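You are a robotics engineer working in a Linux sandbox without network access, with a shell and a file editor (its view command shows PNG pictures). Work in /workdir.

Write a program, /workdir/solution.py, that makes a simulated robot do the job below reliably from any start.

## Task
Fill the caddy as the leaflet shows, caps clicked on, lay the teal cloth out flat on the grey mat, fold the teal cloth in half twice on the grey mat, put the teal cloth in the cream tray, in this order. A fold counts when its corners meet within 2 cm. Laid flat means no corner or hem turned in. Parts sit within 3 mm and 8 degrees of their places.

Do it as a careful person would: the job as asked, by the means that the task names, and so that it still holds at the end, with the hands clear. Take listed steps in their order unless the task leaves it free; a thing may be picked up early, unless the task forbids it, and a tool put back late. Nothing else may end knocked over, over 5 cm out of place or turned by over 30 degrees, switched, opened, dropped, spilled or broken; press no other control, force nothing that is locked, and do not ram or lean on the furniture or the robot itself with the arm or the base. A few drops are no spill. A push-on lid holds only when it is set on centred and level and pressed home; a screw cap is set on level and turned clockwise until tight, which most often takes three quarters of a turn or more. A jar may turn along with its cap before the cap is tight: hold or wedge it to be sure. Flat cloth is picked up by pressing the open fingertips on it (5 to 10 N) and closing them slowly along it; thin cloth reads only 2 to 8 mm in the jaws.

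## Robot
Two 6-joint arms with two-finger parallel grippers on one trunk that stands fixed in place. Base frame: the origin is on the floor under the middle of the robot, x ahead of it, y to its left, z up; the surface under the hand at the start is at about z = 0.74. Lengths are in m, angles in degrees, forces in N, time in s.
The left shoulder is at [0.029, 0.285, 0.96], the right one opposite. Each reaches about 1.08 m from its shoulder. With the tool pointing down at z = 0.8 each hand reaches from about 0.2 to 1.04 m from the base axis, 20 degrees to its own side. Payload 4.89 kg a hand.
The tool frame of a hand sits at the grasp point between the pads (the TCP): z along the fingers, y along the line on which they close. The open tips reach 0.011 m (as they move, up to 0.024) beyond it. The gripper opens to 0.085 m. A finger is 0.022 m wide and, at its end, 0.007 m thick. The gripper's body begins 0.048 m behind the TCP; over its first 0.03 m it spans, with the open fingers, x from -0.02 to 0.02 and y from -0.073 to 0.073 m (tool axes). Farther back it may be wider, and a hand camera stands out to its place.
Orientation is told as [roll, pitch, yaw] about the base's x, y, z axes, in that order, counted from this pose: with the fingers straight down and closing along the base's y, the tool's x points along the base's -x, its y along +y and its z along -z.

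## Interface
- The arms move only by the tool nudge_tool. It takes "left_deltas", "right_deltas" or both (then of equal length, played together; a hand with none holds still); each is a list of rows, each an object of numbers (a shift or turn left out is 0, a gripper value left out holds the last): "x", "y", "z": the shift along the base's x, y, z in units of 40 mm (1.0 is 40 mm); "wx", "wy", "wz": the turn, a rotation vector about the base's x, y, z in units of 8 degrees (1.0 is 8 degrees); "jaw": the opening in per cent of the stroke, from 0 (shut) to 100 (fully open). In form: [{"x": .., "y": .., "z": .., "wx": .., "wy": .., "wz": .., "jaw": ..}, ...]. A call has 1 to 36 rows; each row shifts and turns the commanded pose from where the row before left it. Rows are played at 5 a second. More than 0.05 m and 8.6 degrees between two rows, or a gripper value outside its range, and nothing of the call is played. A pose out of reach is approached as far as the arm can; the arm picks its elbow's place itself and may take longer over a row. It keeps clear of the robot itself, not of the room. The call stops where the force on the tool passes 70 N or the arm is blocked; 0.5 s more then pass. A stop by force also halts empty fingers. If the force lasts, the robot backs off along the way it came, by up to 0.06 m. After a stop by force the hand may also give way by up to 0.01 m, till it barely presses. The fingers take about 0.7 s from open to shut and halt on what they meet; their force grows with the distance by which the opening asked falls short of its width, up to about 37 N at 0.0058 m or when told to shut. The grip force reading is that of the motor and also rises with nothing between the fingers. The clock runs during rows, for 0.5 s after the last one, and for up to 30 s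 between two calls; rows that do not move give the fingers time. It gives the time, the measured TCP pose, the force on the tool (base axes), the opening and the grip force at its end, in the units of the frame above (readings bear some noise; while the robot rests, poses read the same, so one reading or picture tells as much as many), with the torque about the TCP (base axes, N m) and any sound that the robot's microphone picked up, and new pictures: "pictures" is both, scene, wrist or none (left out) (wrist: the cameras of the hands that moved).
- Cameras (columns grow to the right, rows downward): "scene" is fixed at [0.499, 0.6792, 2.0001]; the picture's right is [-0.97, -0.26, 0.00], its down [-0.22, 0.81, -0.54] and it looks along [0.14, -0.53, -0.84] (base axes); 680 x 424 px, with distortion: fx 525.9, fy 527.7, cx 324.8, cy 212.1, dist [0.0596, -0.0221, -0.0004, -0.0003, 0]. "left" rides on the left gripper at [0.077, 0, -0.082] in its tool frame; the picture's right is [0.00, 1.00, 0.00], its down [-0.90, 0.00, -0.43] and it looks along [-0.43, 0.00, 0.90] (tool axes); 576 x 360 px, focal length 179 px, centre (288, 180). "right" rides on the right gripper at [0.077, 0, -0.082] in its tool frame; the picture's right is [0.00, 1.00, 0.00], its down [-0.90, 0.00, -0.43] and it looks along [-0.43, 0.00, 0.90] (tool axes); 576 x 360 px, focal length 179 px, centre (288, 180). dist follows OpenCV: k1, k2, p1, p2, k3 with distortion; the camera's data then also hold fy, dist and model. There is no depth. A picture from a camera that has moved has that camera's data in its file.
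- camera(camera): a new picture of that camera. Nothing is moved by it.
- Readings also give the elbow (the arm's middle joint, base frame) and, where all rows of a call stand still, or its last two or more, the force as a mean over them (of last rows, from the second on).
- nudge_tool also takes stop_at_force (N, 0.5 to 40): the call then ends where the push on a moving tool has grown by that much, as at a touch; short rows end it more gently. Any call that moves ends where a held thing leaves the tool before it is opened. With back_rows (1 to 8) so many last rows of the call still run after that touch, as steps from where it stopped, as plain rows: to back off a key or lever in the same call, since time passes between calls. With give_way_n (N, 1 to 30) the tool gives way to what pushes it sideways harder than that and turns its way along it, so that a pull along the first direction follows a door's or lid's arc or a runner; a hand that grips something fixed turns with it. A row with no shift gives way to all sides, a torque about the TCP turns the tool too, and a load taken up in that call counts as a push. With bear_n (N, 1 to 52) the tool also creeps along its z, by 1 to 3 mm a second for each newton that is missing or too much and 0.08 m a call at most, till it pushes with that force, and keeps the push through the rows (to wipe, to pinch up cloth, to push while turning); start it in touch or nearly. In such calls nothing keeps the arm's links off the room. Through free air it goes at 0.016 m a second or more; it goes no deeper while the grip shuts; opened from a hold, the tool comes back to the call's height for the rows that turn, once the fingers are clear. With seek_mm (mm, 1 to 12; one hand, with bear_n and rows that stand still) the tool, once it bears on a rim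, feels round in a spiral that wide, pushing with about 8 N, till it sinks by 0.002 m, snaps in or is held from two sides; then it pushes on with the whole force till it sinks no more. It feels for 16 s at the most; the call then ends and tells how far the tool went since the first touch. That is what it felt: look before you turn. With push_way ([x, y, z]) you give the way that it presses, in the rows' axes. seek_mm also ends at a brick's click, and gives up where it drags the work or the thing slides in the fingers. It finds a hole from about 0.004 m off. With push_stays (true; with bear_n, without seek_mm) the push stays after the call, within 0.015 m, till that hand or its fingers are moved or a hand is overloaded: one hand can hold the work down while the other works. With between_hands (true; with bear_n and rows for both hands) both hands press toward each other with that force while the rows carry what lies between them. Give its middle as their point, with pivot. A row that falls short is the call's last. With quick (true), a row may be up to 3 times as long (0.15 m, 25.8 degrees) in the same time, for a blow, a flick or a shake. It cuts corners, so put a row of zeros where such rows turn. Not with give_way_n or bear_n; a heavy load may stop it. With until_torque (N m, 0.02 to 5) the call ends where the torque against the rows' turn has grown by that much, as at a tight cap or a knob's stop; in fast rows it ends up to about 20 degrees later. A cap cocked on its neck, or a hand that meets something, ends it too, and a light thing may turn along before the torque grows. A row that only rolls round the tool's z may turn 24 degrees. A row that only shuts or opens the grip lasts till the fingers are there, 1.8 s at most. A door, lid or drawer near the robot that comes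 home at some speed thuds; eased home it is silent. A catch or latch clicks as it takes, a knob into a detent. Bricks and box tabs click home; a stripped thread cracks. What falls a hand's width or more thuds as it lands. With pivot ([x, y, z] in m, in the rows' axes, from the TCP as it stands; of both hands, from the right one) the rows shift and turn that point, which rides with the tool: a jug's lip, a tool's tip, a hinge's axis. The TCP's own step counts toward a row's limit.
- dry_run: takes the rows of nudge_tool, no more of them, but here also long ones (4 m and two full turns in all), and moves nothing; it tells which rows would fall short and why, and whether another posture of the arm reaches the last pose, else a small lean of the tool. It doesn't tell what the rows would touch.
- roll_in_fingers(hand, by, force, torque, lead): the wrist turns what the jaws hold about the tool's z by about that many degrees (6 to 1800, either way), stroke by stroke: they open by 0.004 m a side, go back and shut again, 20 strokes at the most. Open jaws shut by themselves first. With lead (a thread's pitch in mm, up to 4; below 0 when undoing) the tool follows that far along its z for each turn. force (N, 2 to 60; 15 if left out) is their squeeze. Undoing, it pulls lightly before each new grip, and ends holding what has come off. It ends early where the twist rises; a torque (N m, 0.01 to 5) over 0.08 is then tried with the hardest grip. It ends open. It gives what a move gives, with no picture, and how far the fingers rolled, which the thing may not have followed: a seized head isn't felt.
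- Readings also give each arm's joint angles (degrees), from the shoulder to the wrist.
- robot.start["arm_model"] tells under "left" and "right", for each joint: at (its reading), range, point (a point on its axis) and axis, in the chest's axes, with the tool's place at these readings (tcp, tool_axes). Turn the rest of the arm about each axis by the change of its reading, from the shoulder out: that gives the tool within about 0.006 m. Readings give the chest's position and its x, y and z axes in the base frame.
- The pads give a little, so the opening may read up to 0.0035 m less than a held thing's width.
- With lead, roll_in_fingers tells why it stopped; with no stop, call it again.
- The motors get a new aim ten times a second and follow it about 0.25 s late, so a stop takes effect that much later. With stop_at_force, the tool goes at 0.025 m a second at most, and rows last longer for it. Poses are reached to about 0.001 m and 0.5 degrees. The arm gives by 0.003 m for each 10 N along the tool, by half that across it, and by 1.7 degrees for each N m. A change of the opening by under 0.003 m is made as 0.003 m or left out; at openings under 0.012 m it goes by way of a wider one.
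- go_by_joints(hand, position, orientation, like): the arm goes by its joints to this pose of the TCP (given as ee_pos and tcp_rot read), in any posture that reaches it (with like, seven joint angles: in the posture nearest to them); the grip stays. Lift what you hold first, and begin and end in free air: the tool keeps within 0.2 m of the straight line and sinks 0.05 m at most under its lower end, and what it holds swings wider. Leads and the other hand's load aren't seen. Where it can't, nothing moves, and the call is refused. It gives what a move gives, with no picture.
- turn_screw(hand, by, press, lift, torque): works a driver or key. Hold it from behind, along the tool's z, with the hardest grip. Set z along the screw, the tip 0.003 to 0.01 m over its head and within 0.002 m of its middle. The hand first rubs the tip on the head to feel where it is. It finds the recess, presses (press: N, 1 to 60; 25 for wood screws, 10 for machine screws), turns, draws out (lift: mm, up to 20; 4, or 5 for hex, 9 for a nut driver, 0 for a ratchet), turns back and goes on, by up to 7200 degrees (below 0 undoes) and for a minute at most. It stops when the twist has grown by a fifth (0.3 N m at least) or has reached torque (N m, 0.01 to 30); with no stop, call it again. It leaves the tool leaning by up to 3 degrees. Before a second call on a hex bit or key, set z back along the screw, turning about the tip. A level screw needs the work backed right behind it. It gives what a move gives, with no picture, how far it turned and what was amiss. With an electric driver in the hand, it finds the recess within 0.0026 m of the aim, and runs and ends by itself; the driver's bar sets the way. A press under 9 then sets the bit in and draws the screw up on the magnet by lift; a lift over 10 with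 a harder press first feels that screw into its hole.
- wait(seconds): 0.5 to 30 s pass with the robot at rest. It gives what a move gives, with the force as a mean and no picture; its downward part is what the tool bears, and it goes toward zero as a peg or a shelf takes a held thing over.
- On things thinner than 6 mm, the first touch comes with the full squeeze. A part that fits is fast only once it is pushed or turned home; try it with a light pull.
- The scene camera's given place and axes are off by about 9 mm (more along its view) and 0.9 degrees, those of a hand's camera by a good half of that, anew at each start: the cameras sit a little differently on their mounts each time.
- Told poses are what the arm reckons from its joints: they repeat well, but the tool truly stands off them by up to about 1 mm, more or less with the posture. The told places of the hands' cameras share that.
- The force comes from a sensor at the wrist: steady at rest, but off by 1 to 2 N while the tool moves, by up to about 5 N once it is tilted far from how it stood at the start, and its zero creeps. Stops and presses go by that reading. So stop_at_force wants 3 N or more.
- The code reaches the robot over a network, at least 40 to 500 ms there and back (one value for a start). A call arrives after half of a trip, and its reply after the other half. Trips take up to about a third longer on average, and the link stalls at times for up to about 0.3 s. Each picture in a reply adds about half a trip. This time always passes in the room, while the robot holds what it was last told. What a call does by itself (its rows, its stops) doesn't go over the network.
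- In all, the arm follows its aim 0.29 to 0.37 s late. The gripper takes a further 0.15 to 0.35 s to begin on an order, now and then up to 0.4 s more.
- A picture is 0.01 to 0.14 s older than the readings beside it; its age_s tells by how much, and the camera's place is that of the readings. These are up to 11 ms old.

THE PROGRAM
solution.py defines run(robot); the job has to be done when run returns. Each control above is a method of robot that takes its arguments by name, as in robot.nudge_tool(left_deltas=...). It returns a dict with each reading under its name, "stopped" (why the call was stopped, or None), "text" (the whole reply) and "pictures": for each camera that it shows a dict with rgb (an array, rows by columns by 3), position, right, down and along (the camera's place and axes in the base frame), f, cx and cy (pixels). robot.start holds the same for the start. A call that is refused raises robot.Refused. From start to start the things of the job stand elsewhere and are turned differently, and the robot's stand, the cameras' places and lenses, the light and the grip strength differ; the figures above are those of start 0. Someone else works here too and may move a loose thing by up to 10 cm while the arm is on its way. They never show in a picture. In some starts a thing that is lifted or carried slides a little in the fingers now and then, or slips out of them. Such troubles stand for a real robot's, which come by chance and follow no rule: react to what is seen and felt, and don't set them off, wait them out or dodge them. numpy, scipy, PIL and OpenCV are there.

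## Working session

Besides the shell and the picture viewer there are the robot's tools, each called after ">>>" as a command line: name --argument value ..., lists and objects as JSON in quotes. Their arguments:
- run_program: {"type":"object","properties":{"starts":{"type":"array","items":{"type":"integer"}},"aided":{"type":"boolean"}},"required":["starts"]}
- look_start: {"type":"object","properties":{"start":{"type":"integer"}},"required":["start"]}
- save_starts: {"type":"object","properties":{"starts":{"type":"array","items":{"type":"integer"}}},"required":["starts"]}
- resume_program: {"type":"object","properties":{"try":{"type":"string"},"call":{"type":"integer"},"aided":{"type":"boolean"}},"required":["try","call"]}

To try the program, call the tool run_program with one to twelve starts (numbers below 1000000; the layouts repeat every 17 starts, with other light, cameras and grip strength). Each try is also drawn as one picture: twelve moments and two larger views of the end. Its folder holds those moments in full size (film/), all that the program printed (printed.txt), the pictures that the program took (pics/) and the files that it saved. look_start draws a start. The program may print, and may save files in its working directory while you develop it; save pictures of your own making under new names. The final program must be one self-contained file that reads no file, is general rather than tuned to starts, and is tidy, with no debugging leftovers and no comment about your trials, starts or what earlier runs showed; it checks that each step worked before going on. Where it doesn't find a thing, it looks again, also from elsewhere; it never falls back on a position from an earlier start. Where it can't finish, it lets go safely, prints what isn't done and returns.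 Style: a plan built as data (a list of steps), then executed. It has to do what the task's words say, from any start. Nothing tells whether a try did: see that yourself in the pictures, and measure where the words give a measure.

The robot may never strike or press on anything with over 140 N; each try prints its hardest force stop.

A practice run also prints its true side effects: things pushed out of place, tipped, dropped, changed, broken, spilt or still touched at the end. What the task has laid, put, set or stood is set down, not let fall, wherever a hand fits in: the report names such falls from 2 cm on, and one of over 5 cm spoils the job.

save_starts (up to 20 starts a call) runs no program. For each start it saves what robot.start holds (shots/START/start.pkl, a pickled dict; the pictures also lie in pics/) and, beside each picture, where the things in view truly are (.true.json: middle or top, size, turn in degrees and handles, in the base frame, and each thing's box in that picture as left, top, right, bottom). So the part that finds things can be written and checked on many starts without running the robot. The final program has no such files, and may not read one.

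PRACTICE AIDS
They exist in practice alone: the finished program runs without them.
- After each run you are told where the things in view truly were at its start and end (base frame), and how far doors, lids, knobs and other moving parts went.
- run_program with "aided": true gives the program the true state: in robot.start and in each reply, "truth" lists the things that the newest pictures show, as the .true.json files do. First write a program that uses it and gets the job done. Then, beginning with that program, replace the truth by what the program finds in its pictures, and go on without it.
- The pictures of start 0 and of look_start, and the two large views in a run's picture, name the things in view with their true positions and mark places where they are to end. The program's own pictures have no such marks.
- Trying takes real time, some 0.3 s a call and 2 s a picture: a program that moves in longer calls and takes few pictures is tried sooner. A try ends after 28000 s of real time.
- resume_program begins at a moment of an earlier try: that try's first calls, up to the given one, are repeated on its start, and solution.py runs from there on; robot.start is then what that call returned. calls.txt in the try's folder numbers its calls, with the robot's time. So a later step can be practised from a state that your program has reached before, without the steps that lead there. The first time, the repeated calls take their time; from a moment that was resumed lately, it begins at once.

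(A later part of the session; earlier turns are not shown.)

```bash
cd /workdir && cat dev/g_cloth.py dev/i_spread.py
```

```text
# ---------------------------------------------------------------- seeing the cloth

CLOTH_SIDE = 0.295
CLOTH_Z = MAT_Z + 0.001
Tip = namedtuple("Tip", "xy inward angle hems")


class Outline:
    """The cloth's silhouette on the table, as a closed line of evenly spaced points."""
    STEP = 0.002

    def __init__(self, grid, mask):
        self.grid, self.mask = grid, mask
        self.area = mask.sum() * grid.cell ** 2
        self.centre = grid.xy[mask].mean(0)
        line = max(cv2.findContours(mask.astype(np.uint8), cv2.RETR_EXTERNAL, cv2.CHAIN_APPROX_NONE)[0], key=len)
        line = ndimage.gaussian_filter1d(grid.low + line[:, 0, ::-1] * grid.cell, 1.0, axis=0, mode="wrap")
        if cv2.contourArea(line.astype(np.float32), oriented=True) < 0:
            line = line[::-1]
        way = np.r_[0, np.cumsum(np.linalg.norm(np.diff(line, axis=0), axis=1))]
        self.points = np.column_stack([np.interp(np.arange(0, way[-1], self.STEP), way, line[:, k]) for k in (0, 1)])

    def along(self, index, length):
        return self.points[(index + int(round(length / self.STEP))) % len(self.points)]

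    def tip(self, index, length=0.03):
        xy = self.points[index]
        hems = [unit(self.along(index, s * length) - self.along(index, s * 0.004)) for s in (1, -1)]
        angle = (bearing(hems[1]) - bearing(hems[0])) % 360
        return Tip(xy, heading(bearing(hems[0]) + angle / 2), angle, hems)

    def end(self, way, slack=0.02):
        """The sharpest point among those that lie farthest this way."""
        reach = self.points @ way
        near = np.flatnonzero(reach > reach.max() - slack)
        return self.tip(min(near, key=lambda k: self.tip(k, 0.016).angle - 1500 * reach[k]))

    def corners(self):
        """The points at which the outline turns by about a right angle."""
        angles = np.array([self.tip(k, 0.024).angle for k in range(len(self.points))])
        sharpest = angles == ndimage.minimum_filter1d(angles, 25, mode="wrap")
        return [self.tip(k, 0.05) for k in np.flatnonzero(sharpest & (angles < 125))]

    def depth(self, xy):
        """How far these points lie inside the outline; below zero, outside."""
        xy = np.atleast_2d(xy)
        away = np.linalg.norm(xy[:, None] - self.points, axis=-1).min(1)
        return np.where(self.grid.read(self.mask, xy) > 0.5, away, -away)

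    def edge(self, start, way):
        """Where a ray from inside leaves the cloth."""
        ray = start + np.arange(0, 0.3, 0.0002)[:, None] * way
        return ray[np.argmax(self.grid.read(self.mask, ray) < 0.5)]

    def yaw(self, about=0.0):
        return about + wrap(cv2.minAreaRect((self.points * 1000).astype(np.float32))[2] - about, 90)


class Quad:
    """Four straight hems fitted to an outline. Its own axes u (ahead) and v (left) run from -1 to 1."""
    SIGNS = ((1, 1), (-1, 1), (-1, -1), (1, -1))

    def __init__(self, outline, about=0.0):
        axes = frame(outline.yaw(about))
        ends = [np.argmax(outline.points @ (axes @ signs)) for signs in self.SIGNS]
        lines = []
        for first, last in zip(ends, np.roll(ends, -1)):
            hem = np.roll(outline.points, -first, 0)[:max((last - first) % len(outline.points), 8)]
            hem = hem[len(hem) // 8:len(hem) - len(hem) // 8]
            line = cv2.fitLine((hem * 1000).astype(np.float32), cv2.DIST_HUBER, 1.5, 0.01, 0.01).ravel().astype(float)
            lines.append((across(line[:2]), across(line[:2]) @ line[2:] / 1000))
        self.corners = np.array([np.linalg.lstsq([a[0], b[0]], [a[1], b[1]], rcond=None)[0]
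                                 for a, b in zip(lines[-1:] + lines, lines)])
        self.centre = self.corners.mean(0)
        self.length = (dist(self.point(1, 1), self.point(-1, 1)) + dist(self.point(1, -1), self.point(-1, -1))) / 2
        self.width = (dist(self.point(1, 1), self.point(1, -1)) + dist(self.point(-1, 1), self.point(-1, -1))) / 2
        self.sides = np.linalg.norm(self.corners - np.roll(self.corners, -1, 0), axis=1)
        self.yaw = bearing(self.point(1, 0) - self.point(-1, 0))
        self.skew = abs(wrap(bearing(self.point(0, 1) - self.point(0, -1)) - self.yaw - 90))
        border = np.vstack([np.linspace(a, b, 40)[7:-7] for a, b in zip(self.corners, np.roll(self.corners, -1, 0))])
        self.ragged = np.abs(outline.depth(border)).max()
        self.lacks = -outline.depth(self.corners)

    def point(self, u, v):
        return sum((1 + u * su) * (1 + v * sv) / 4 * corner for (su, sv), corner in zip(self.SIGNS, self.corners))


def see_cloth(views, grid):
    """The outline of the largest teal patch, or None."""
    mask = (overhead(views, grid, "teal", CLOTH_Z, 12) > 0.5).astype(np.uint8)
    mask = cv2.morphologyEx(cv2.morphologyEx(mask, cv2.MORPH_OPEN, disc(1.5)), cv2.MORPH_CLOSE, disc(0.003 / grid.cell))
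    labels, _ = ndimage.label(mask)
    mask = labels == 1 + np.argmax(np.bincount(labels.ravel(), minlength=2)[1:])
    if mask.sum() * grid.cell ** 2 < 0.001:
        return None
    hidden = ~np.any([view.sees(grid.pixels(view, CLOTH_Z)) for view in views], 0)
    hull = cv2.fillConvexPoly(np.zeros(mask.shape, np.uint8), cv2.convexHull(cv2.findNonZero(mask.astype(np.uint8))), 1)
    outline = Outline(grid, ndimage.binary_fill_holes(mask | (hull & cv2.dilate(hidden.astype(np.uint8), disc(3)) > 0)))
    outline.views = views  #DEV
    return outline


def around(xy, reach=0.3):
    return Grid(xy - reach, xy + reach, 0.001)


def show(name, outline, marks=(), middle=None, reach=0.23):  #DEV
    middle = outline.centre if middle is None else middle  #DEV
    grid = Grid(middle - reach, middle + reach, reach / 200)  #DEV
    total, count = 0, 0  #DEV
    for view in outline.views:  #DEV
        pixels = grid.pixels(view, CLOTH_Z); w = view.sees(pixels)[..., None] + 1e-6 * view.sample(pixels, np.ones_like(view.clear))[..., None]; w = w / np.linalg.norm(lifted(grid.xy, CLOTH_Z) - view.origin, axis=-1)[..., None] ** 12  #DEV
        total, count = total + view.sample(pixels) * w, count + w  #DEV
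    image = np.clip(total / (count + 1e-9), 0, 255).astype(np.uint8)[:400, :400][::-1, ::-1, ::-1].copy()  #DEV
    dot = lambda xy: tuple(399 - int(v) for v in np.round(grid.index(xy))[::-1])  #DEV
    for p in outline.points[::3]: cv2.circle(image, dot(p), 0, (0, 255, 255))  #DEV
    for p in marks: cv2.circle(image, dot(p), 3, (0, 0, 255), -1)  #DEV
    t = getattr(globals().get('SPY'), 'truth', {}).get('teal cloth')  #DEV
    for k, p in enumerate(t['own_corners'] if t else []):  #DEV
        cv2.circle(image, dot(p[:2]), 4, (255, 0, 255), 1); cv2.putText(image, str(k), dot(np.array(p[:2]) + [0, .008]), 0, .4, (255, 0, 255))  #DEV
    if t:  #DEV
        c = np.array(t['own_corners']); d = [int(1000 * dist(c[i], c[j])) for i, j in ((0, 1), (1, 2), (2, 3), (3, 0), (0, 2), (1, 3))]  #DEV
        cv2.putText(image, f"{t['lies_open']} {d}", (2, 394), 0, .5, (255, 255, 0), 1)  #DEV
        note('TRUE', name, round(outline.area, 4), t['lies_open'], d, np.round((c[:, 2] - MAT_Z) * 1000).astype(int), t['top_z'])  #DEV
    keep(name, image)  #DEV


# ---------------------------------------------------------------- spreading the cloth

LANE = -0.09
FLAT_AHEAD = -0.02
ALONG_HEM, OFF_HEM = 0.042, 0.022
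DIAGONAL = CLOTH_SIDE * 2 ** 0.5


def take_tip(place, hand, tip, along, yaw=0.0, clear=0.008):
    """Pinches the cloth a little way in from a point of its outline: at a corner, on the hem that runs most this way."""
    hem, other_hem = sorted(tip.hems, key=lambda h: -h @ along)
    for more, force in ((0.0, 8), (0.008, 10), (0.014, 12)):
        if 70 < tip.angle < 125:
            xy, way = tip.xy + (ALONG_HEM + more / 2) * hem + OFF_HEM * other_hem, hem
        else:
            xy, way = tip.xy + (0.045 + more / 2) * tip.inward, tip.inward
        usual = closing_along(way, yaw - 20 * SIDE[hand])
        turned = next((y for y in (usual, wrap(usual + 180), 0.0) if clear_of_caddy(place, xy, y)), -90.0)
        if pinch(place, {hand: (xy, down(turned))}, 0.048 + more, clear, force):
            return
    raise Lost("the cloth can't be pinched up")


def put_down(place, hand):
    rig = place.rig
    rig.shift(0.025, **{hand: tips_over(place, hand, tips_of(rig, hand), 0.012, down(rig.yaw(hand)))})
    release(place, hand)


def trail(place, hand):
    """Lets the cloth hang from the hand and drags it down along the mat: its lowest corner comes to lie last."""
    rig, side, other = place.rig, SIDE[hand], OTHER[hand]
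    axes = down(rig.yaw(hand))

    def over(left, height):
        return {hand: tips_over(place, hand, place.spot(LANE, 0.03 + left * side), height, axes)}

    place.fly(**{other: aside(place, other)})
    here = tips_of(rig, hand)
    carry(place, {hand: tips_over(place, hand, here, max(here[2], 0.2), axes)}, over(-0.1, 0.42), still=2)
    carry(place, over(-0.14, 0.37), over(0.17, 0.08), over(0.22, 0.07), step=0.03)
    return look_at_cloth(place, other, place.spot(LANE, -0.06 * side), 0.91)


def take_diagonal(place, hand):
    """From one hold anywhere, goes from corner to corner till the hands hold two opposite ones. Gives their distance."""
    rig = place.rig
    for count in range(8):
        outline, other = trail(place, hand), OTHER[hand]
        tip = outline.end(-SIDE[hand] * heading(place.mat.yaw + 90))
        length = dist(at(tip.xy, 0), tips_of(rig, hand))
        note('trail', round(length, 3), round(tip.angle), held(place))  #DEV
        show('trail', outline, [tip.xy], place.spot(LANE, 0.03))  #DEV
        if length < 0.275:
            put_down(place, hand)
            place.fly(**{hand: aside(place, hand)})
        take_tip(place, other, tip, (-1) ** count * heading(place.mat.yaw))
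        if length >= 0.275:
            width = stretch(place, {each: down(rig.yaw(each)) for each in HANDS}, 0.25, DIAGONAL - 0.045)
            if width > 0.28:
                return width
            release(place, hand, gap=0.06)
        hand = other
    raise Lost("the cloth doesn't hang out to its length")


def stretch(place, axes, height, most):
    """Lifts the cloth with both hands and draws them apart till it is taut. Gives the width at which it just is."""
    rig, middle = place.rig, place.spot(-0.03, 0.0)
    left, right = (tips_of(rig, hand)[:2] for hand in HANDS)
    width = max(0.17, min(dist(left, right), most) - 0.03)
    askew, stations = wrap(bearing(left - right) - 90 - place.mat.yaw), []
    for share in np.linspace(0, 1, 2 + int(abs(askew) / 25)):
        angle = (1 - share) * askew
        tools = {hand: turn(share * rig.twist(down(rig.yaw(hand)), axes[hand])) @ down(rig.yaw(hand)) for hand in HANDS}
        stations.append(abreast(place, (1 - share) * (left + right) / 2 + share * middle, place.mat.yaw + angle,
                                np.interp(abs(angle), [30, 60], [width, max(width, dist(left, right))]),
                                np.interp(share, [0, 1], [0.14 - 0.06 * (abs(askew) > 45), height]), tools))
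    carry(place, *stations, step=0.03, still=2)

    def pull():
        return (rig.force("right") - rig.force("left"))[:2] @ heading(place.mat.yaw + 90) / 2

    slack = pull()
    while width < most:
        width += 0.012
        carry(place, abreast(place, middle, place.mat.yaw, width, height, axes), still=3)
        if pull() - slack > 0.9:
            break
    note('stretch', round(width, 3), round(pull() - slack, 1), round(slack, 1), held(place))  #DEV
    return width - 0.008 - 0.004 * (pull() - slack)


def drag_down(place, axes, width, way):
    """Lays what hangs from both hands by drawing it toward the robot as they sink; way lists (ahead, height)."""
    carry(place, *(abreast(place, place.spot(ahead, 0.0), place.mat.yaw, width, height, axes) for ahead, height in way),
          step=0.025)


def take_neighbours(place, width):
    """From two opposite corners, lays a triangle and moves the right hand to its point."""
    rig = place.rig
    axes = {hand: down(rig.yaw(hand)) for hand in HANDS}
    drag_down(place, axes, width, ((0.09, 0.24), (0.09, 0.21), (-0.1, 0.05), (-0.15, 0.014)))
    release(place, "right")
    outline = look_at_cloth(place, "right", place.spot(-0.03, -0.03))
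    tip = outline.end(heading(place.mat.yaw))
    show('triangle', outline, [tip.xy], place.spot(-.02, 0))  #DEV
    take_tip(place, "right", tip, -heading(place.mat.yaw + 90), yaw=65)


def whole_hems(place, outline):
    """Pairs of grips near two corners that a whole hem joins, for both hands to reach; the best first."""
    corners, found = [tip for tip in outline.corners() if 65 < tip.angle < 115], []
    for left in corners:
        for right in corners:
            way, length = unit(left.xy - right.xy), dist(left.xy, right.xy)
            askew = abs(wrap(bearing(way) - place.mat.yaw - 90))
            if not (CLOTH_SIDE - 0.03 < length < CLOTH_SIDE + 0.015 and askew < 100):
                continue
            grips, bent = {}, np.abs(outline.depth(np.linspace(left.xy, right.xy, 30))).max()
            for hand, tip in zip(HANDS, (left, right)):
                hem, other_hem = sorted(tip.hems, key=lambda h: -SIDE[hand] * h @ way)
                xy = tip.xy + ALONG_HEM * hem + OFF_HEM * other_hem
                yaw = closing_along(hem, np.clip(bearing(way) - 90 - 90 * SIDE[hand], -70, 70))
                grips[hand], tool = (xy, down(yaw)), tips_over(place, hand, xy, 0.0, down(yaw)).axes
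                if not (tool[2, 2] < -0.85 and abs(tool[2, 1]) < 0.05 and place.table.covers(tip.xy, -0.005)
                        and clear_of_caddy(place, xy, yaw)):
                    bent = np.inf
            if bent < 0.025:
                flaws = abs(left.angle - 90) + abs(right.angle - 90) + 1000 * (bent + abs(length - CLOTH_SIDE))
                flap_ahead = (outline.centre - left.xy) @ across(way) > 0
                found.append((flaws + askew / 9 + 15 * flap_ahead, grips))
    return [grips for _, grips in sorted(found, key=lambda f: f[0])]


def pinch_both(place, grips, gap):
    for more in (0.0, 0.008, 0.016):
        holding = pinch(place, grips, gap + more, force=PINCH_FORCE + 250 * more)
        grips = {hand: grip for hand, grip in grips.items() if hand not in holding}
        if not grips:
            return
    raise Lost("the cloth can't be pinched up")


def far_hem_grips(place, outline):
    """Places inside the hem that lies farthest ahead, to draw the cloth by, and the length of that hem."""
    left, right = (outline.end(heading(place.mat.yaw + 45 * SIDE[hand]), 0.008).xy for hand in HANDS)
    way, length = unit(left - right), dist(left, right)
    middle = outline.edge((left + right) / 2 + 0.05 * across(way), -across(way)) + 0.04 * across(way)
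    middle = max((middle, (left + right) / 2 + 0.04 * across(way)), key=lambda xy: xy @ across(way))
    half = max(length / 2 - 0.05, 0.088)
    return {hand: (middle + SIDE[hand] * half * way, down(closing_along(way))) for hand in HANDS}, length


def draw_onto_mat(place, grips, hem_length):
    """With both hands pressing on the cloth, slides it square onto the mat and draws its far hem straight."""
    rig = place.rig
    slack = CLOTH_SIDE - hem_length
    width = dist(grips["left"][0], grips["right"][0]) + (slack if 0 < slack < 0.04 else 0.0)
    goal = {hand: tips_over(place, hand, place.spot(FLAT_AHEAD + CLOTH_SIDE / 2 - 0.04, SIDE[hand] * width / 2), 0.0,
                            down(place.mat.yaw), rig.gap(hand)) for hand in HANDS}
    for _ in range(3):
        if rig.move(0.01, 1, dict(bear_n=9, push_way=DOWNWARD), **goal) or not rig.felt_leave():
            break
    rise(place, HANDS, 0.04)


def lay_over_edge(place):
    """Lays the cloth down with its held hem just beyond the table's edge, where that falls straight by its own weight,
    and slides it back onto the mat. False if too little of it lay on the table: the left hand then still holds it."""
    rig, edge = place.rig, place.table.low[0]
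    askew = wrap(bearing(tips_of(rig, "left") - tips_of(rig, "right")) - place.mat.yaw - 90)
    axes = {hand: down(rig.yaw(hand) - askew) for hand in HANDS}
    width = stretch(place, axes, 0.31, CLOTH_SIDE - 0.03)
    drag_down(place, axes, width, ((edge + 0.29, 0.3), (edge + 0.29, 0.26), (edge + 0.07, 0.045), (edge - 0.03, 0.012)))
    rig.set_gap(right=0.04)
    rise(place, ["right"], 0.06)
    outline = look_at_cloth(place, "right", place.spot(edge + 0.09, -0.05), 0.95)
    grips, hem_length = far_hem_grips(place, outline)
    depth = min((xy - place.spot(edge, 0.0)) @ heading(place.mat.yaw) for xy, _ in grips.values())
    note('edge', round(depth, 3), round(hem_length, 3))  #DEV
    show('edge', outline, [g[0] for g in grips.values()], place.spot(-.06, 0))  #DEV
    if depth < 0.1 or hem_length < 0.17 or outline.depth([xy for xy, _ in grips.values()]).min() < 0.005:
        carry(place, {"left": tips_over(place, "left", tips_of(rig, "left"), 0.06, axes["left"])})
        return False
    press_on(place, {"right": grips["right"]}, 0.07, 6, push_stays=True)
    rig.set_gap(left=0.04)
    rise(place, ["left"], 0.06)
    press_on(place, {"left": grips["left"]}, 0.07, 6)
    draw_onto_mat(place, grips, hem_length)
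    return True


def smooth_corners(place, quad):
    """Wipes two opposite corners out to their tips, draws them apart by as much as they lack and bends them against
    any curl; then the other two."""
    rig, gap = place.rig, 0.04
    for ahead in (1, -1):
        tips = {hand: quad.point(ahead * SIDE[hand], SIDE[hand]) for hand in HANDS}
        way, slack = unit(tips["left"] - tips["right"]), DIAGONAL - dist(*tips.values())
        out, pull = {hand: at(SIDE[hand] * way, 0) for hand in HANDS}, np.clip(slack / 2, 0.002, 0.02)
        poses = {}
        for hand, xy in tips.items():
            xy = xy - (0.01 + gap / 2) * out[hand][:2]
            axes = tips_over(place, hand, xy + pull * out[hand][:2], 0.0, down(closing_along(way)), gap).axes
            poses[hand] = tips_over(place, hand, xy - lowest_edge(axes), 0.005, axes, gap)

        def shifted(outward, up=0.0, opening=gap):
            return {hand: Pose(pose.position + outward * out[hand] + up * UP, pose.axes, opening)
                    for hand, pose in poses.items()}

        place.fly(LOW_TRAVEL_Z, **shifted(-0.035, 0.03))
        rig.move(0.015, **shifted(-0.035))
        rig.move(0.008, 1, **shifted(0.0))
        rig.play({hand: [{}] * 5 for hand in HANDS}, bear_n=7, push_way=DOWNWARD)
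        poses = {hand: Pose(rig.position(hand)) for hand in HANDS}
        corner_state(place, 'pressed')  #DEV
        for path in ([shifted(pull)], [shifted(pull - (gap - opening) / 2, 0.0, opening) for opening in narrowing(gap)],
                     [shifted(pull + 0.001 - (gap - opening) / 2, 0.0, opening) for opening in (0.022, 0.031, gap)]):
            rig.move(0.005, 2, dict(bear_n=7, push_way=DOWNWARD), **{hand: [each[hand] for each in path] for hand in HANDS})
            corner_state(place, 'step')  #DEV
        rise(place, HANDS, 0.04)


def lay_out(place, outline, setbacks):
    """Picks the cloth up as it lies and lays it out anew; after each setback in a row, by another hold."""
    hems = whole_hems(place, outline) if outline.area > 0.6 * CLOTH_SIDE ** 2 else []
    if setbacks < len(hems):
        grips = hems[setbacks]
        show('hem', outline, [g[0] for g in grips.values()], place.spot(-.02, 0)); note('hem', [bearing(g[1][:, 1]) - 90 for g in grips.values()])  #DEV
        pinch_both(place, grips, 0.048)
    else:
        hand = "left" if (outline.centre - place.mat.centre) @ heading(place.mat.yaw + 90) > -0.03 else "right"
        place.fly(**{OTHER[hand]: aside(place, OTHER[hand])})
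        if outline.area < 0.5 * CLOTH_SIDE ** 2:
            outline = look_at_cloth(place, hand, outline.centre)
        tip = outline.end(heading(place.mat.yaw + (30 + 70 * ((setbacks - len(hems)) % 3)) * SIDE[hand]))
        show('heap', outline, [tip.xy])  #DEV
        take_tip(place, hand, tip, -heading(place.mat.yaw), clear=0.012)
        take_neighbours(place, take_diagonal(place, hand))
    for _ in range(3):
        if lay_over_edge(place):
            return
        take_neighbours(place, take_diagonal(place, "left"))
    raise Lost("the cloth doesn't hang open")


def let_cloth_go(place):
    """Sets down on the mat whatever the hands still hold of the cloth."""
    rig = place.rig
    holding = [hand for hand in HANDS if EMPTY_GAP < rig.gap(hand) < 0.012]
    for hand in HANDS:
        if hand not in holding:
            place.fly(**{hand: aside(place, hand)})
    if holding:
        for height in (0.2, 0.02):
            rig.shift(0.03, **{hand: tips_over(place, hand, place.spot(-0.03, 0.18 * SIDE[hand] * (len(holding) - 1) / 2),
                                               height, down(rig.yaw(hand))) for hand in holding})
        release(place, *holding)


def lay_flat(place):
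    """Lays the cloth out, and again from a better hold, till all its four hems show straight and at full length."""
    tautened, laid, setbacks = False, 0, 0
    for _ in range(24):
        outline = overview(place)
        quad = Quad(outline, place.mat.yaw)
        note('quad', quad.sides, round(quad.ragged, 4), quad.lacks, round(quad.skew, 1), round(quad.yaw), quad.centre - place.mat.centre)  #DEV
        show('laid', outline, quad.corners, place.spot(-.02, 0))  #DEV
        short, lenience = CLOTH_SIDE - quad.sides.min(), 0.001 * np.clip(laid - 1, 0, 4)
        if (tautened and max(short, quad.ragged + 0.001, quad.lacks.max() - 0.001) < 0.009 + lenience
                and on_mat(place, outline.points, 0.003)):
            return
        try:
            if not tautened and outline.area > 0.97 * CLOTH_SIDE ** 2 and short < 0.016 and on_mat(place, outline.points, 0.02):
                note('TAUTEN')  #DEV
                tautened = True
                smooth_corners(place, quad)
            else:
                tautened = False
                lay_out(place, outline, setbacks)
                laid, setbacks = laid + 1, 0
        except Lost as trouble:
            note('LOST', trouble)  #DEV
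            setbacks += 1
            let_cloth_go(place)
    raise Failed("the cloth doesn't come to lie flat")
```

```bash
cd /workdir && cat dev/a_geom.py dev/c_rig.py dev/e_room.py dev/x_util.py dev/x_g2.py dev/x_all.py
```

```text
"""Fills the cleaning caddy, then spreads the teal cloth, folds it twice and puts it in the tray."""
from collections import namedtuple

import cv2
import numpy as np
from scipy import ndimage, sparse
from scipy.optimize import least_squares
from scipy.sparse.csgraph import dijkstra
from scipy.spatial.transform import Rotation

HANDS = ("left", "right")
OTHER = {"left": "right", "right": "left"}
SIDE = {"left": 1.0, "right": -1.0}
UP = np.array([0.0, 0.0, 1.0])
DOWNWARD = [0, 0, -1]
FINGERS_DOWN = np.diag([-1.0, 1.0, -1.0])
STROKE = 0.085

TABLE_Z = 0.74
MAT_SIDE, MAT_Z = 0.38, TABLE_Z + 0.002


class Failed(Exception):
    """A step can't be finished."""


# ---------------------------------------------------------------- geometry

def unit(v):
    return np.asarray(v, float) / max(np.linalg.norm(v), 1e-12)


def dist(a, b):
    return float(np.linalg.norm(np.subtract(a, b)))


def at(xy, z):
    return np.array([xy[0], xy[1], z], float)


def heading(degrees):
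    return np.array([np.cos(np.radians(degrees)), np.sin(np.radians(degrees))])


def frame(degrees):
    return np.column_stack([heading(degrees), heading(degrees + 90)])


def bearing(v):
    return float(np.degrees(np.arctan2(v[1], v[0])))


def wrap(degrees, period=360.0):
    return (degrees + period / 2) % period - period / 2


def across(v):
    return np.array([-v[1], v[0]])


def turn(rotvec_degrees):
    return Rotation.from_rotvec(rotvec_degrees, degrees=True).as_matrix()


def rotvec(matrix):
    return Rotation.from_matrix(matrix).as_rotvec(degrees=True)


def down(yaw=0.0, lean=(0.0, 0.0)):
    """Tool axes with the fingers down; lean is the way they point off plumb, its length in degrees."""
    return turn([lean[1], -lean[0], 0.0]) @ turn(yaw * UP) @ FINGERS_DOWN


def tip_reach(gap):
    """How far the finger tips stand beyond the TCP at this opening."""
    link = 0.0572
    return 0.024 - link + np.sqrt(link ** 2 - (gap / 2 - 0.005) ** 2)


class ArmModel:
    """Kinematics of one arm, to tell beforehand which poses it reaches."""

    def __init__(self, model, chest_position, chest_axes):
        chest = np.array(chest_axes, float).T
        self.used = [i for i, axis in enumerate(model["axis"]) if np.any(axis)]
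        self.zero = np.array(model["at"])[self.used]
        self.range = np.array(model["range"])[self.used]
        self.points = np.array(model["point"])[self.used] @ chest.T + chest_position
        self.axes = np.array(model["axis"])[self.used] @ chest.T
        self.tcp = chest @ model["tcp"] + chest_position
        self.tool = chest @ np.array(model["tool_axes"]).T

    def forward(self, joints):
        rotation, shift, axes, points = np.eye(3), np.zeros(3), [], []
        for step, axis, point in zip(turn(self.axes * (joints - self.zero)[:, None]), self.axes, self.points):
            axes.append(rotation @ axis)
            points.append(rotation @ point + shift)
            shift = shift + rotation @ (point - step @ point)
            rotation = rotation @ step
        return rotation @ self.tcp + shift, rotation @ self.tool, np.array(axes), np.array(points)

    def solve(self, position, axes, joints):
        """Joint angles for the pose, near the given ones; None if it is out of easy reach."""
        for _ in range(40):
            tcp, tool, joint_axes, points = self.forward(joints)
            error = np.r_[position - tcp, 0.3 * np.radians(rotvec(axes @ tool.T))]
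            if np.linalg.norm(error) < 3e-4:
                within = np.all((joints > self.range[:, 0] + 3) & (joints < self.range[:, 1] - 3))
                return joints if within and joints[2] > 16 and 20 < joints[4] < 160 else None
            jacobian = np.vstack([np.cross(joint_axes, tcp - points).T, 0.3 * joint_axes.T])
            step = np.degrees(np.linalg.solve(jacobian.T @ jacobian + 1e-4 * np.eye(6), jacobian.T @ error))
            joints = joints + step * min(1.0, 20 / np.abs(step).max())
        return None


# ---------------------------------------------------------------- moving the arms

Pose = namedtuple("Pose", "position axes gap", defaults=(None, None))
ROW_SHIFT, ROW_TURN, MOST_ROWS = 0.04, 8.0, 36


class Rig:
    """The robot, driven by absolute poses."""

    def __init__(self, robot):
        self.robot = robot
        self.reply = robot.start
        self.snaps = 0
        self.cameras = {name: Camera() for name in HANDS + ("scene",)}
        self.models = {hand: ArmModel(robot.start["arm_model"][hand], robot.start["chest position"],
                                      robot.start["chest axes"]) for hand in HANDS}

    def position(self, hand):
        return np.array(self.reply[hand + "_ee_pos"], float)

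    def axes(self, hand):
        return Rotation.from_euler("xyz", self.reply[hand + "_tcp_rot"], degrees=True).as_matrix() @ FINGERS_DOWN

    def gap(self, hand):
        return self.reply[hand + "_finger_gap"]

    def force(self, hand):
        return np.array(self.reply.get(hand + "_mean force", self.reply[hand + "_contact_force"]), float)

    def reaches(self, hand, position, axes):
        model = self.models[hand]
        return model.solve(np.asarray(position), axes, model.zero) is not None

    def leaning(self, hand, positions, axes, level=False):
        """The axes, leant away from the shoulder no more than it takes to reach all the positions.

        With level, both finger tips stay equally high."""
        positions = np.atleast_2d(positions)
        hinge = at(-across(unit(positions.mean(0)[:2] - self.models[hand].points[0, :2])), 0)
        if level:
            hinge = axes[:, 1] * np.sign(hinge @ axes[:, 1])
        for degrees in range(0, 56, 5):
            leant = turn(hinge * degrees) @ axes
            if all(self.reaches(hand, p, leant) for p in positions):
                return leant
        return self.leaning(hand, positions, axes) if level else leant

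    def yaw(self, hand):
        return wrap(bearing(self.axes(hand)[:, 1]) - 90)

    def rows(self, paths, step, still):
        """Rows that take each hand through its poses; the hands pass their n-th poses together."""
        now = {hand: Pose(self.position(hand), self.axes(hand), self.gap(hand)) for hand in paths}
        rows = {hand: [] for hand in paths}
        for k in range(max(map(len, paths.values()))):
            legs = {}
            for hand, path in paths.items():
                goal, here = path[min(k, len(path) - 1)], now[hand]
                now[hand] = Pose(*(old if new is None else new for old, new in zip(here, goal)))
                legs[hand] = (now[hand].position - here.position, self.twist(here.axes, now[hand].axes), goal.gap)
            count = max(1, *(int(np.ceil(max(np.linalg.norm(shift) / step, np.linalg.norm(twist) / ROW_TURN) - 1e-6))
                             for shift, twist, _ in legs.values()))
            for hand, (shift, twist, gap) in legs.items():
                row = dict(zip(("x", "y", "z", "wx", "wy", "wz"),
                               (np.r_[shift / ROW_SHIFT, twist / ROW_TURN] / count).tolist()))
                if gap is not None:
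                    row["jaw"] = float(np.clip(100 * gap / STROKE, 0, 100))
                rows[hand] += [dict(row) for _ in range(count)]
        return {hand: rows[hand] + [{} for _ in range(still)] for hand in paths}

    @staticmethod
    def twist(start, goal):
        """The turn between two tool attitudes that doesn't pass the end of the wrist's range."""
        vector = rotvec(goal @ start.T)
        change = bearing(-goal[:, 0]) - bearing(-start[:, 0])
        if abs(change) > 170 and change * vector[2] < 0 and np.linalg.norm(vector) > 90:
            return vector - 360 * unit(vector)
        return vector

    def play(self, rows, **options):
        count = len(next(iter(rows.values())))
        for first in range(0, count, MOST_ROWS):
            part = {hand + "_deltas": own[first:first + MOST_ROWS] for hand, own in rows.items()}
            self.reply = self.robot.nudge_tool(**part, **options)
            self.snaps += any(sound in str(self.reply.get("heard")) for sound in ("snap", "click"))
            if self.reply["stopped"] or "out of reach" in self.reply["text"]:
                return False
        return True

    def move(self, step=ROW_SHIFT, still=0, options=None, **paths):
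        """Moves hands through poses (one or a list each); False if the robot stopped on the way."""
        paths = {hand: [path] if isinstance(path, Pose) else path for hand, path in paths.items()}
        return self.play(self.rows(paths, step, still), **(options or {}))

    def go(self, hand, *poses, step=ROW_SHIFT, still=0, **options):
        return self.move(step, still, options, **{hand: list(poses)})

    def felt_leave(self):
        return "left the tool" in (self.reply["stopped"] or "")

    def shift(self, step=ROW_SHIFT, still=0, **poses):
        """Moves hands to one pose each, also past a stop for something that left the fingers."""
        for _ in range(4):
            arrived = self.move(step, still, **poses)
            if arrived or not self.felt_leave():
                return arrived
        return False

    def set_gap(self, **gaps):
        rows = {hand: [{"jaw": float(np.clip(100 * gap / STROKE, 0, 100))}] for hand, gap in gaps.items()}
        if not self.play(rows):
            self.play(rows)

    def view(self, name, picture):
        return View(picture, self.cameras[name], self.gap(name) if name in HANDS else None)

    def look(self, name):
        return self.view(name, self.robot.camera(camera=name)["pictures"][name])


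# ---------------------------------------------------------------- the workplace

TRAVEL_Z = 0.93


class Workplace:
    """The robot and what it knows of the table."""

    def __init__(self, robot):
        self.rig = Rig(robot)
        self.mat = self.table = self.caddy = self.tray = None
        self.standing = {}
        self.placed = {}

    def spot(self, ahead, left):
        """A point of the table, counted from the middle of the mat."""
        return self.mat.centre + frame(self.mat.yaw) @ [ahead, left]

    def grid(self, cell):
        corners = np.array([self.spot(x, y) for x in (self.table.low[0], self.table.high[0])
                            for y in (self.table.low[1], self.table.high[1])])
        return Grid(corners.min(0), corners.max(0), cell)

    def hover(self, hand, xy, z, yaw=0.0, gap=STROKE, lean=(0.0, 0.0)):
        return Pose(at(xy, z), self.rig.leaning(hand, at(xy, z), down(yaw, lean)), gap)

    def travel(self, hand, pose, height=TRAVEL_Z):
        """The way to a pose over everything that stands on the table."""
        here, goal = self.rig.position(hand), pose.position
        if dist(here[:2], goal[:2]) < 0.01:
            return [pose]
        way = []
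        if here[2] < height - 0.01:
            way.append(Pose(at(here, height), self.rig.leaning(hand, at(here, height), self.rig.axes(hand))))
        if goal[2] < height - 0.01:
            way.append(Pose(at(goal, height), self.rig.leaning(hand, at(goal, height), pose.axes), pose.gap))
        return way + [pose]

    def fly(self, height=TRAVEL_Z, still=0, **poses):
        for _ in range(3):
            paths = {hand: self.travel(hand, pose, height) for hand, pose in poses.items()}
            if self.rig.move(still=still, **paths) or not self.rig.felt_leave():
                return

    def look_from(self, hand, pose, height=TRAVEL_Z):
        self.fly(height, 1, **{hand: pose})
        return self.rig.look(hand)

    def parked(self, hand, gap=STROKE):
        return self.hover(hand, self.spot(-0.17, 0.38 * SIDE[hand]), 1.0, gap=gap)


def get_bearings(place):
    """Finds the mat and the table, and learns on the mat's edges how the hand cameras sit."""
    rig = place.rig
    views = [rig.view(name, picture) for name, picture in rig.robot.start["pictures"].items()]
    for ahead in (0.45, 0.6, 0.7):
        place.mat = find_mat(views)
        if place.mat:
            break
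        rig.move(still=1, **{hand: place.hover(hand, (ahead, 0.25 * SIDE[hand]), 1.1) for hand in HANDS})
        views = [rig.look(name) for name in rig.cameras]
    if not place.mat:
        raise Failed("the grey mat is not to be seen")

    views, mats = {hand: [] for hand in HANDS}, {}
    for shift in (0.0, 0.03, -0.04):
        for ahead, out, z, yaw, lean in ((-0.04, 0.17, 1.0, 0, 0), (-0.04, 0.17, 0.94, 75, 0), (0.0, 0.17, 0.89, 0, -20),
                                         (-0.04, 0.17, 0.94, -75, 0), (-0.1, 0.3, 0.98, 0, -10)):
            rig.move(still=2, **{hand: place.hover(hand, place.spot(ahead + shift, out * SIDE[hand]), z, yaw * SIDE[hand],
                                                   lean=(lean, 0)) for hand in HANDS})
            for hand in HANDS:
                views[hand].append(rig.look(hand))
        place.mat = find_mat(views["left"] + views["right"]) or place.mat
        mats = {hand: calibrate(rig.cameras[hand], views[hand], place.mat) for hand in HANDS}
        if all(mats.values()):
            place.mat = Square(*np.array([np.mean(values, 0) for values in zip(*mats.values())], object))
            place.table = find_table(views["left"] + views["right"], place.mat)
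            note(place.mat, place.table[1:], [rig.cameras[h].mount for h in HANDS])  #DEV
            return
    raise Failed("the hand cameras can't be lined up on the mat")


def truth(): return np.array(SPY.truth['teal cloth']['own_corners'])
def held(place):
    if 'teal cloth' not in SPY.truth: return None
    c=truth()-MAT_Z*UP; out={}
    for h in HANDS:
        if place.rig.gap(h)<.01:
            d=np.linalg.norm(c-tips_of(place.rig,h),axis=1); out[h[0]]=(int(d.argmin()),int(d.min()*1000))
    return out
def handpics(place,name):
    ims=[np.clip(place.rig.look(h).raw[90:290,188:388,::-1],0,255).astype(np.uint8) for h in HANDS]
    keep(name,np.vstack([cv2.resize(i,(400,400))[100:300] for i in ims]))
def scenepic(place,name,z=.8,xy=None):
    v=place.rig.look('scene'); u,w=v.project(at(place.spot(0,0) if xy is None else xy,z)).astype(int)
    keep(name,cv2.resize(np.clip(v.raw[max(w-100,0):w+100,max(u-100,0):u+100,::-1],0,255).astype(np.uint8),(400,400),interpolation=cv2.INTER_CUBIC))
def crop(place,h,name,label=''):
    im=cv2.resize(np.clip(place.rig.look(h).raw[100:280,198:378,::-1],0,255).astype(np.uint8),(400,400),interpolation=cv2.INTER_CUBIC)
    cv2.putText(im,label,(2,394),0,.7,(255,255,0),2); keep(name,im)
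def status(place,name):
    o=overview(place); show(name,o,[],place.spot(-.02,0)); return o
def plough(place,h,edge,out,gap,lean0,lean1,fixed,force=8,outside=.004,about=0,tilt=0):
    """outer finger's pad starts `outside` beyond the edge; fixed=1: inner finger stays, 0: symmetric"""
    rig=place.rig; yaw=closing_along(out,about)
    def pose(g,lean):
        ax=turn(at(out,0)*tilt)@down(yaw,-lean*out); s=np.sign(ax[:2,1]@out)
        pad=edge+(outside-(gap-g)*(1+fixed)/2)*out
        tip=at(pad,MAT_Z)+.007*np.sin(np.radians(lean))*UP+.011*abs(ax[2,0])*UP
        return Pose(tip-s*ax[:,1]*g/2-tip_reach(g)*ax[:,2],ax,g)
    p=pose(gap,lean0)
    place.fly(LOW_TRAVEL_Z,**{h:p._replace(position=p.position+.035*UP)})
    rig.shift(.015,1,**{h:p._replace(position=p.position+.006*UP)})
    rig.play({h:[{}]*5},bear_n=force,push_way=DOWNWARD)
    dz=rig.position(h)[2]-p.position[2]; note('press',round(dz*1000,1),rig.force(h),rig.reply[h+'_moment'])
    path=[pose(g,l) for g,l in zip(np.linspace(gap,0,11)[1:],np.linspace(lean0,lean1,11)[1:])]
    path=[q._replace(position=at(q.position,rig.position(h)[2]+q.position[2]-p.position[2])) for q in path]
    rig.go(h,*path,still=2,bear_n=force,push_way=DOWNWARD)
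    rig.shift(.008,2,**{h:Pose(rig.position(h)+.016*UP,gap=0.0)})
    return rig.gap(h)
def errors(angle):
    c=truth(); loc=(c[:,:2]-c[:,:2].mean(0))@frame(angle)
    note('ERR',[(int(round(1000*a)),int(round(1000*b)),round(1000*(z-MAT_Z),1)) for (a,b),z in zip(loc,c[:,2])])
def hang(place,name):
    place.rig.look('scene'); c=truth()-MAT_Z*UP; hs=[h for h in HANDS if place.rig.gap(h)<.012]
    note('hang',name,np.round(1000*(tips_of(place.rig,hs[0])[2]-c[:,2])).astype(int) if hs else None,[int(1000*dist(c[i],c[j])) for i,j in ((0,1),(1,2),(2,3),(3,0),(0,2),(1,3))])
class TimeUp(Exception): pass
def limit(place,seconds):
    fly=place.fly
    def capped(*a,**k):
        if place.rig.reply['time']>seconds: raise TimeUp()
        return fly(*a,**k)
    place.fly=capped

def true_thing(thing):
    n={'putty pot':'cleaning putty pot'}.get(thing.name,thing.name.replace(' cap',' bottle cap'))
    return SPY.truth.get(n)
def off(thing,xy):
    t=true_thing(thing)
    return None if t is None or xy is None else np.round((np.array(xy[:2])-t['centre'][:2])*1000,1)
def true_of(thing):
    t=true_thing(thing); return t and (t['centre'],t['tilt'],t['foot_top_z'][0])
def inhand(rig,thing):
    t=true_thing(thing); return t and (np.round(rig.axes(WORKER).T@(np.array(t['centre'])-rig.position(WORKER))*1000,1),t['tilt'])
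def corner_state(place,name):
    place.rig.look('scene'); c=truth()
    note('STATE',name,np.round((c[:,2]-MAT_Z)*1000).astype(int),[int(1000*dist(c[i,:2],c[j,:2])) for i,j in ((0,1),(1,2),(2,3),(3,0),(0,2),(1,3))])
    return c
def closeup(place,h,xy,name,yaw=0,z=.8,lean=(0,0),back=.0):
    ax=down(yaw,lean)
    v=place.look_from(h,Pose(at(xy+back*heading(yaw),z),place.rig.leaning(h,at(xy,z),ax),STROKE),.84)
    u,w=v.project(at(xy,MAT_Z)).astype(int); r=60
    im=np.clip(v.raw[max(w-r,0):w+r,max(u-r,0):u+r,::-1],0,255).astype(np.uint8)
    keep(name,cv2.resize(im,(400,400),interpolation=cv2.INTER_CUBIC))

def fake_caddy(place):
    place.caddy=Caddy(place.spot(.083,-.34),place.mat.yaw); place.placed={t:SOCKET_FLOOR_Z for t in [*BOTTLES.values(),*TOOLS]}
def variant():
    q=open('/workdir/queue.txt').read().split('\n'); open('/workdir/queue.txt','w').write('\n'.join(q[1:])); note('VARIANT',q[0]); return eval('dict('+q[0]+')')
def wide(place,name):
    for h in HANDS:
        keep(name,cv2.resize(np.clip(place.rig.look(h).raw[20:300,148:428,::-1],0,255).astype(np.uint8),(400,400),interpolation=cv2.INTER_CUBIC))
def packet_closeups(place):
    c=truth()[:,:2].mean(0); o=Quad(see_cloth([place.look_from('left',place.hover('left',place.spot(0,0),.93))],around(place.spot(-.05,0))),place.mat.yaw)
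    h='left' if (c-o.centre)[1]>0 else 'right'; place.fly(**{OTHER[h]:aside(place,OTHER[h])})
    for yaw,back in ((0,.075),(0,.0),(-90*SIDE[h],.03)): closeup(place,h,c,'cu',yaw,.80,back=back)
    place.fly(**{h:aside(place,h)})
def stroke_top(place):
    rig=place.rig; h=BEARER; tray=place.tray; out=heading(tray.yaw+90)
    o=look_at_cloth(place,h,tray.centre-[.06,0],.97); q=Quad(o,tray.yaw); edge=o.edge(q.centre,out)
    g=.02; ax=turn(at(heading(tray.yaw+180),0)*-2)@place.tool
    press_on(place,{h:(edge-(.013+g/2)*out,ax)},g,7,clear=.016); p=rig.position(h)
    rig.go(h,*[Pose(p-at((k-g)/2*out,0),None,k) for k in np.linspace(g,.08,11)[1:]],still=2,bear_n=7,push_way=DOWNWARD)
    rise(place,[h],.05)
    o=look_at_cloth(place,h,tray.centre-[.06,0],.97); show('tray',o); errors(tray.yaw+90)
def run(robot):
    global CLOTHLOG
    CLOTHLOG=False
    place=Workplace(robot); rig=place.rig
    get_bearings(place); fake_caddy(place); limit(place,560)
    try:
        lay_flat(place); note('DONE lay_flat',rig.reply['time']); del place.fly
        for step in (fold_once,fold_again,packet_closeups,put_in_tray,stroke_top):
            step(place); note('DONE',step.__name__,rig.reply['time'])
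    except (TimeUp,Lost) as e: note('END',repr(e))
def run(robot):
    global CLOTHLOG; CLOTHLOG=False
    place=Workplace(robot); rig=place.rig
    get_bearings(place)
    try:
        measure_caddy(place)
        for f,t in [(set_in_socket,t) for t in BOTTLES.values()]+[(put_cap_on,c) for c in CAPS]+[(set_in_socket,t) for t in TOOLS]:
            try: f(place,t)
            except Failed as e: note('FAILED',e); print(e)
        check_caddy(place)
    except Exception: note('CRASH',_tb.format_exc()); print('caddy crash')
    note('DONE caddy',rig.reply['time'])
    limit(place,rig.reply['time']+800)
    for again in range(2):
        try:
            for step in (lay_flat,fold_once,fold_again,put_in_tray):
                step(place); note('DONE',step.__name__,rig.reply['time'])
            break
        except Lost as e: note('END',repr(e)); print(e); let_cloth_go(place)
        except (TimeUp,Failed) as e: note('END',repr(e)); print(repr(e)); break
```

```bash
cd /workdir && for s in 59 61 67; do echo "== $s"; ./n.sh 048 $s 'trail|LOST|stretch|edge|hem |TAUTEN|TRUE laid|END' 150; done; cat n.sh sheet.py
```

```text
== 59
18 TRUE laid 0.0183 0.21 [73, 117, 186, 13, 189, 72] [9 -1 4 19] 0.819
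35 trail 0.275 104 {'l': (2, 40)}
53 trail 0.311 87 {'r': (0, 66)}
65 stretch 0.275 1.1 -0.2 {'l': (2, 38), 'r': (0, 68)}
75 trail 0.351 92 {'l': (2, 39)}
89 stretch 0.34 1.5 0.1 {'l': (2, 38), 'r': (0, 54)}
110 stretch 0.218 2.8 0.0 {'l': (2, 14), 'r': (3, 44)}
118 edge 0.177 0.242
131 TRUE laid 0.0774 0.89 [253, 252, 270, 273, 405, 331] [1 5 2 25] 0.771
146 trail 0.306 120 {'l': (1, 32)}
160 stretch 0.304 2.3 -0.2 {'l': (1, 32), 'r': (3, 41)}
180 stretch 0.212 1.3 -0.3 {'l': (1, 30), 'r': (0, 7)}
188 edge 0.108 0.002
197 trail 0.274 113 {'l': (1, 34)}
215 trail 0.306 70 {'r': (3, 30)}
227 stretch 0.273 0.9 -0.6 {'l': (1, 45), 'r': (3, 25)}
237 trail 0.296 93 {'l': (1, 45)}
250 stretch 0.282 1.3 -0.7 {'l': (1, 45), 'r': (3, 39)}
260 trail 0.333 70 {'r': (3, 41)}
273 stretch 0.307 1.6 -0.8 {'l': (1, 34), 'r': (3, 41)}
294 stretch 0.248 3.3 -0.7 {'l': (1, 34), 'r': (0, 35)}
300 END TimeUp()
== 61
18 TRUE laid 0.0196 0.2 [90, 99, 150, 33, 182, 62] [21 -1 2 14] 0.806
35 trail 0.213 97 {'l': (2, 53)}
54 trail 0.223 108 {'r': (0, 38)}
72 trail 0.283 43 {'l': (2, 70)}
85 stretch 0.259 1.3 -0.1 {'l': (2, 72), 'r': (0, 46)}
95 trail 0.352 93 {'r': (0, 48)}
109 LOST the cloth slipped from the fingers
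117 TRUE laid 0.0145 0.18 [135, 70, 21, 96, 78, 60] [1 10 34 33] 0.785
134 trail 0.229 77 {'l': (3, 16)}
152 trail 0.316 86 {'r': (2, 43)}
167 stretch 0.321 2.3 -0.4 {'l': (0, 39), 'r': (2, 39)}
188 stretch 0.258 3.8 -0.6 {'l': (0, 33), 'r': (3, 40)}
196 edge -0.041 0.333
205 trail 0.261 95 {'l': (0, 34)}
223 trail 0.26 128 {'r': (3, 39)}
241 trail 0.299 86 {'l': (0, 46)}
255 stretch 0.289 1.0 -0.8 {'l': (0, 46), 'r': (2, 37)}
263 END TimeUp()
== 67
18 TRUE laid 0.0206 0.2 [78, 114, 169, 47, 191, 71] [6 -1 3 7] 0.823
36 trail 0.313 95 {'l': (3, 79)}
50 stretch 0.302 1.2 -0.1 {'l': (3, 84), 'r': (1, 48)}
70 stretch 0.271 0.2 0.1 {'l': (3, 88), 'r': (0, 38)}
78 edge 0.004 0.262
87 trail 0.336 51 {'l': (3, 80)}
99 stretch 0.302 2.0 -0.1 {'l': (3, 80), 'r': (1, 24)}
119 stretch 0.271 0.3 0.0 {'l': (3, 89), 'r': (0, 39)}
127 edge -0.0 0.247
136 trail 0.336 74 {'l': (3, 80)}
148 stretch 0.302 0.9 -0.3 {'l': (3, 82), 'r': (1, 39)}
169 stretch 0.255 1.1 -0.4 {'l': (3, 80), 'r': (0, 34)}
177 edge 0.095 0.225
186 trail 0.333 97 {'l': (3, 86)}
198 stretch 0.299 1.0 -0.3 {'l': (3, 82), 'r': (1, 39)}
212 LOST the cloth doesn't hang open
219 TRUE laid 0.0227 0.27 [99, 123, 140, 212, 71, 242] [33 1 19 1] 0.791
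236 trail 0.239 71 {'l': (3, 63)}
254 trail 0.347 91 {'r': (1, 32)}
267 stretch 0.327 0.9 -0.1 {'l': (3, 33), 'r': (1, 45)}
287 stretch 0.206 2.3 -0.3 {'l': (3, 30), 'r': (0, 64)}
293 END TimeUp()
#!/bin/bash
# n.sh run start regex [width]
grep -E "^# [0-9]+ ($3)" runs/$1_start$2/log.txt | sed -E 's/np.float64//g; s/array//g; s/ +/ /g; s/\[ /[/g; s/([0-9]\.[0-9]{4})[0-9]+/\1/g; s/^# //' | cut -c1-${4:-170}
import sys,glob,logs
import cv2,numpy as np
# sheet.py RUN pattern cols size [starts] : one row (or more) per start
n=int(sys.argv[1]); pat=sys.argv[2]; cols=int(sys.argv[3]); sz=int(sys.argv[4]); only=sys.argv[5:]
ims=[]; flow=pat.endswith('+'); pat=pat.rstrip('+')
for d in logs.runs(n):
    s=d.split('start')[-1]
    if only and s not in only: continue
    fs=sorted(f for p in pat.split(',') for f in glob.glob(d+'/[0-9][0-9][0-9][0-9]_'+p+'.png'))
    for f in fs:
        im=cv2.imread(f); k=sz/max(im.shape[:2]); im=cv2.resize(im,None,fx=k,fy=k,interpolation=cv2.INTER_AREA); t=np.zeros((sz,sz,3),np.uint8); t[:im.shape[0],:im.shape[1]]=im[:sz,:sz]
        cv2.putText(t,s+' '+f.split('/')[-1][:-4].lstrip('0'),(2,11),0,.4,(0,255,255)); ims.append(t)
    while len(ims)%cols and not flow: ims.append(np.zeros((sz,sz,3),np.uint8))
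while len(ims)%cols: ims.append(np.zeros((sz,sz,3),np.uint8))
cv2.imwrite('v/a.png',np.vstack([np.hstack(ims[i:i+cols]) for i in range(0,len(ims),cols)]))
```

```bash
cd /workdir && python3 sheet.py 48 'laid,heap,trail,triangle,edge,hem+' 7 260 59 67
```

```text
(no output)
```

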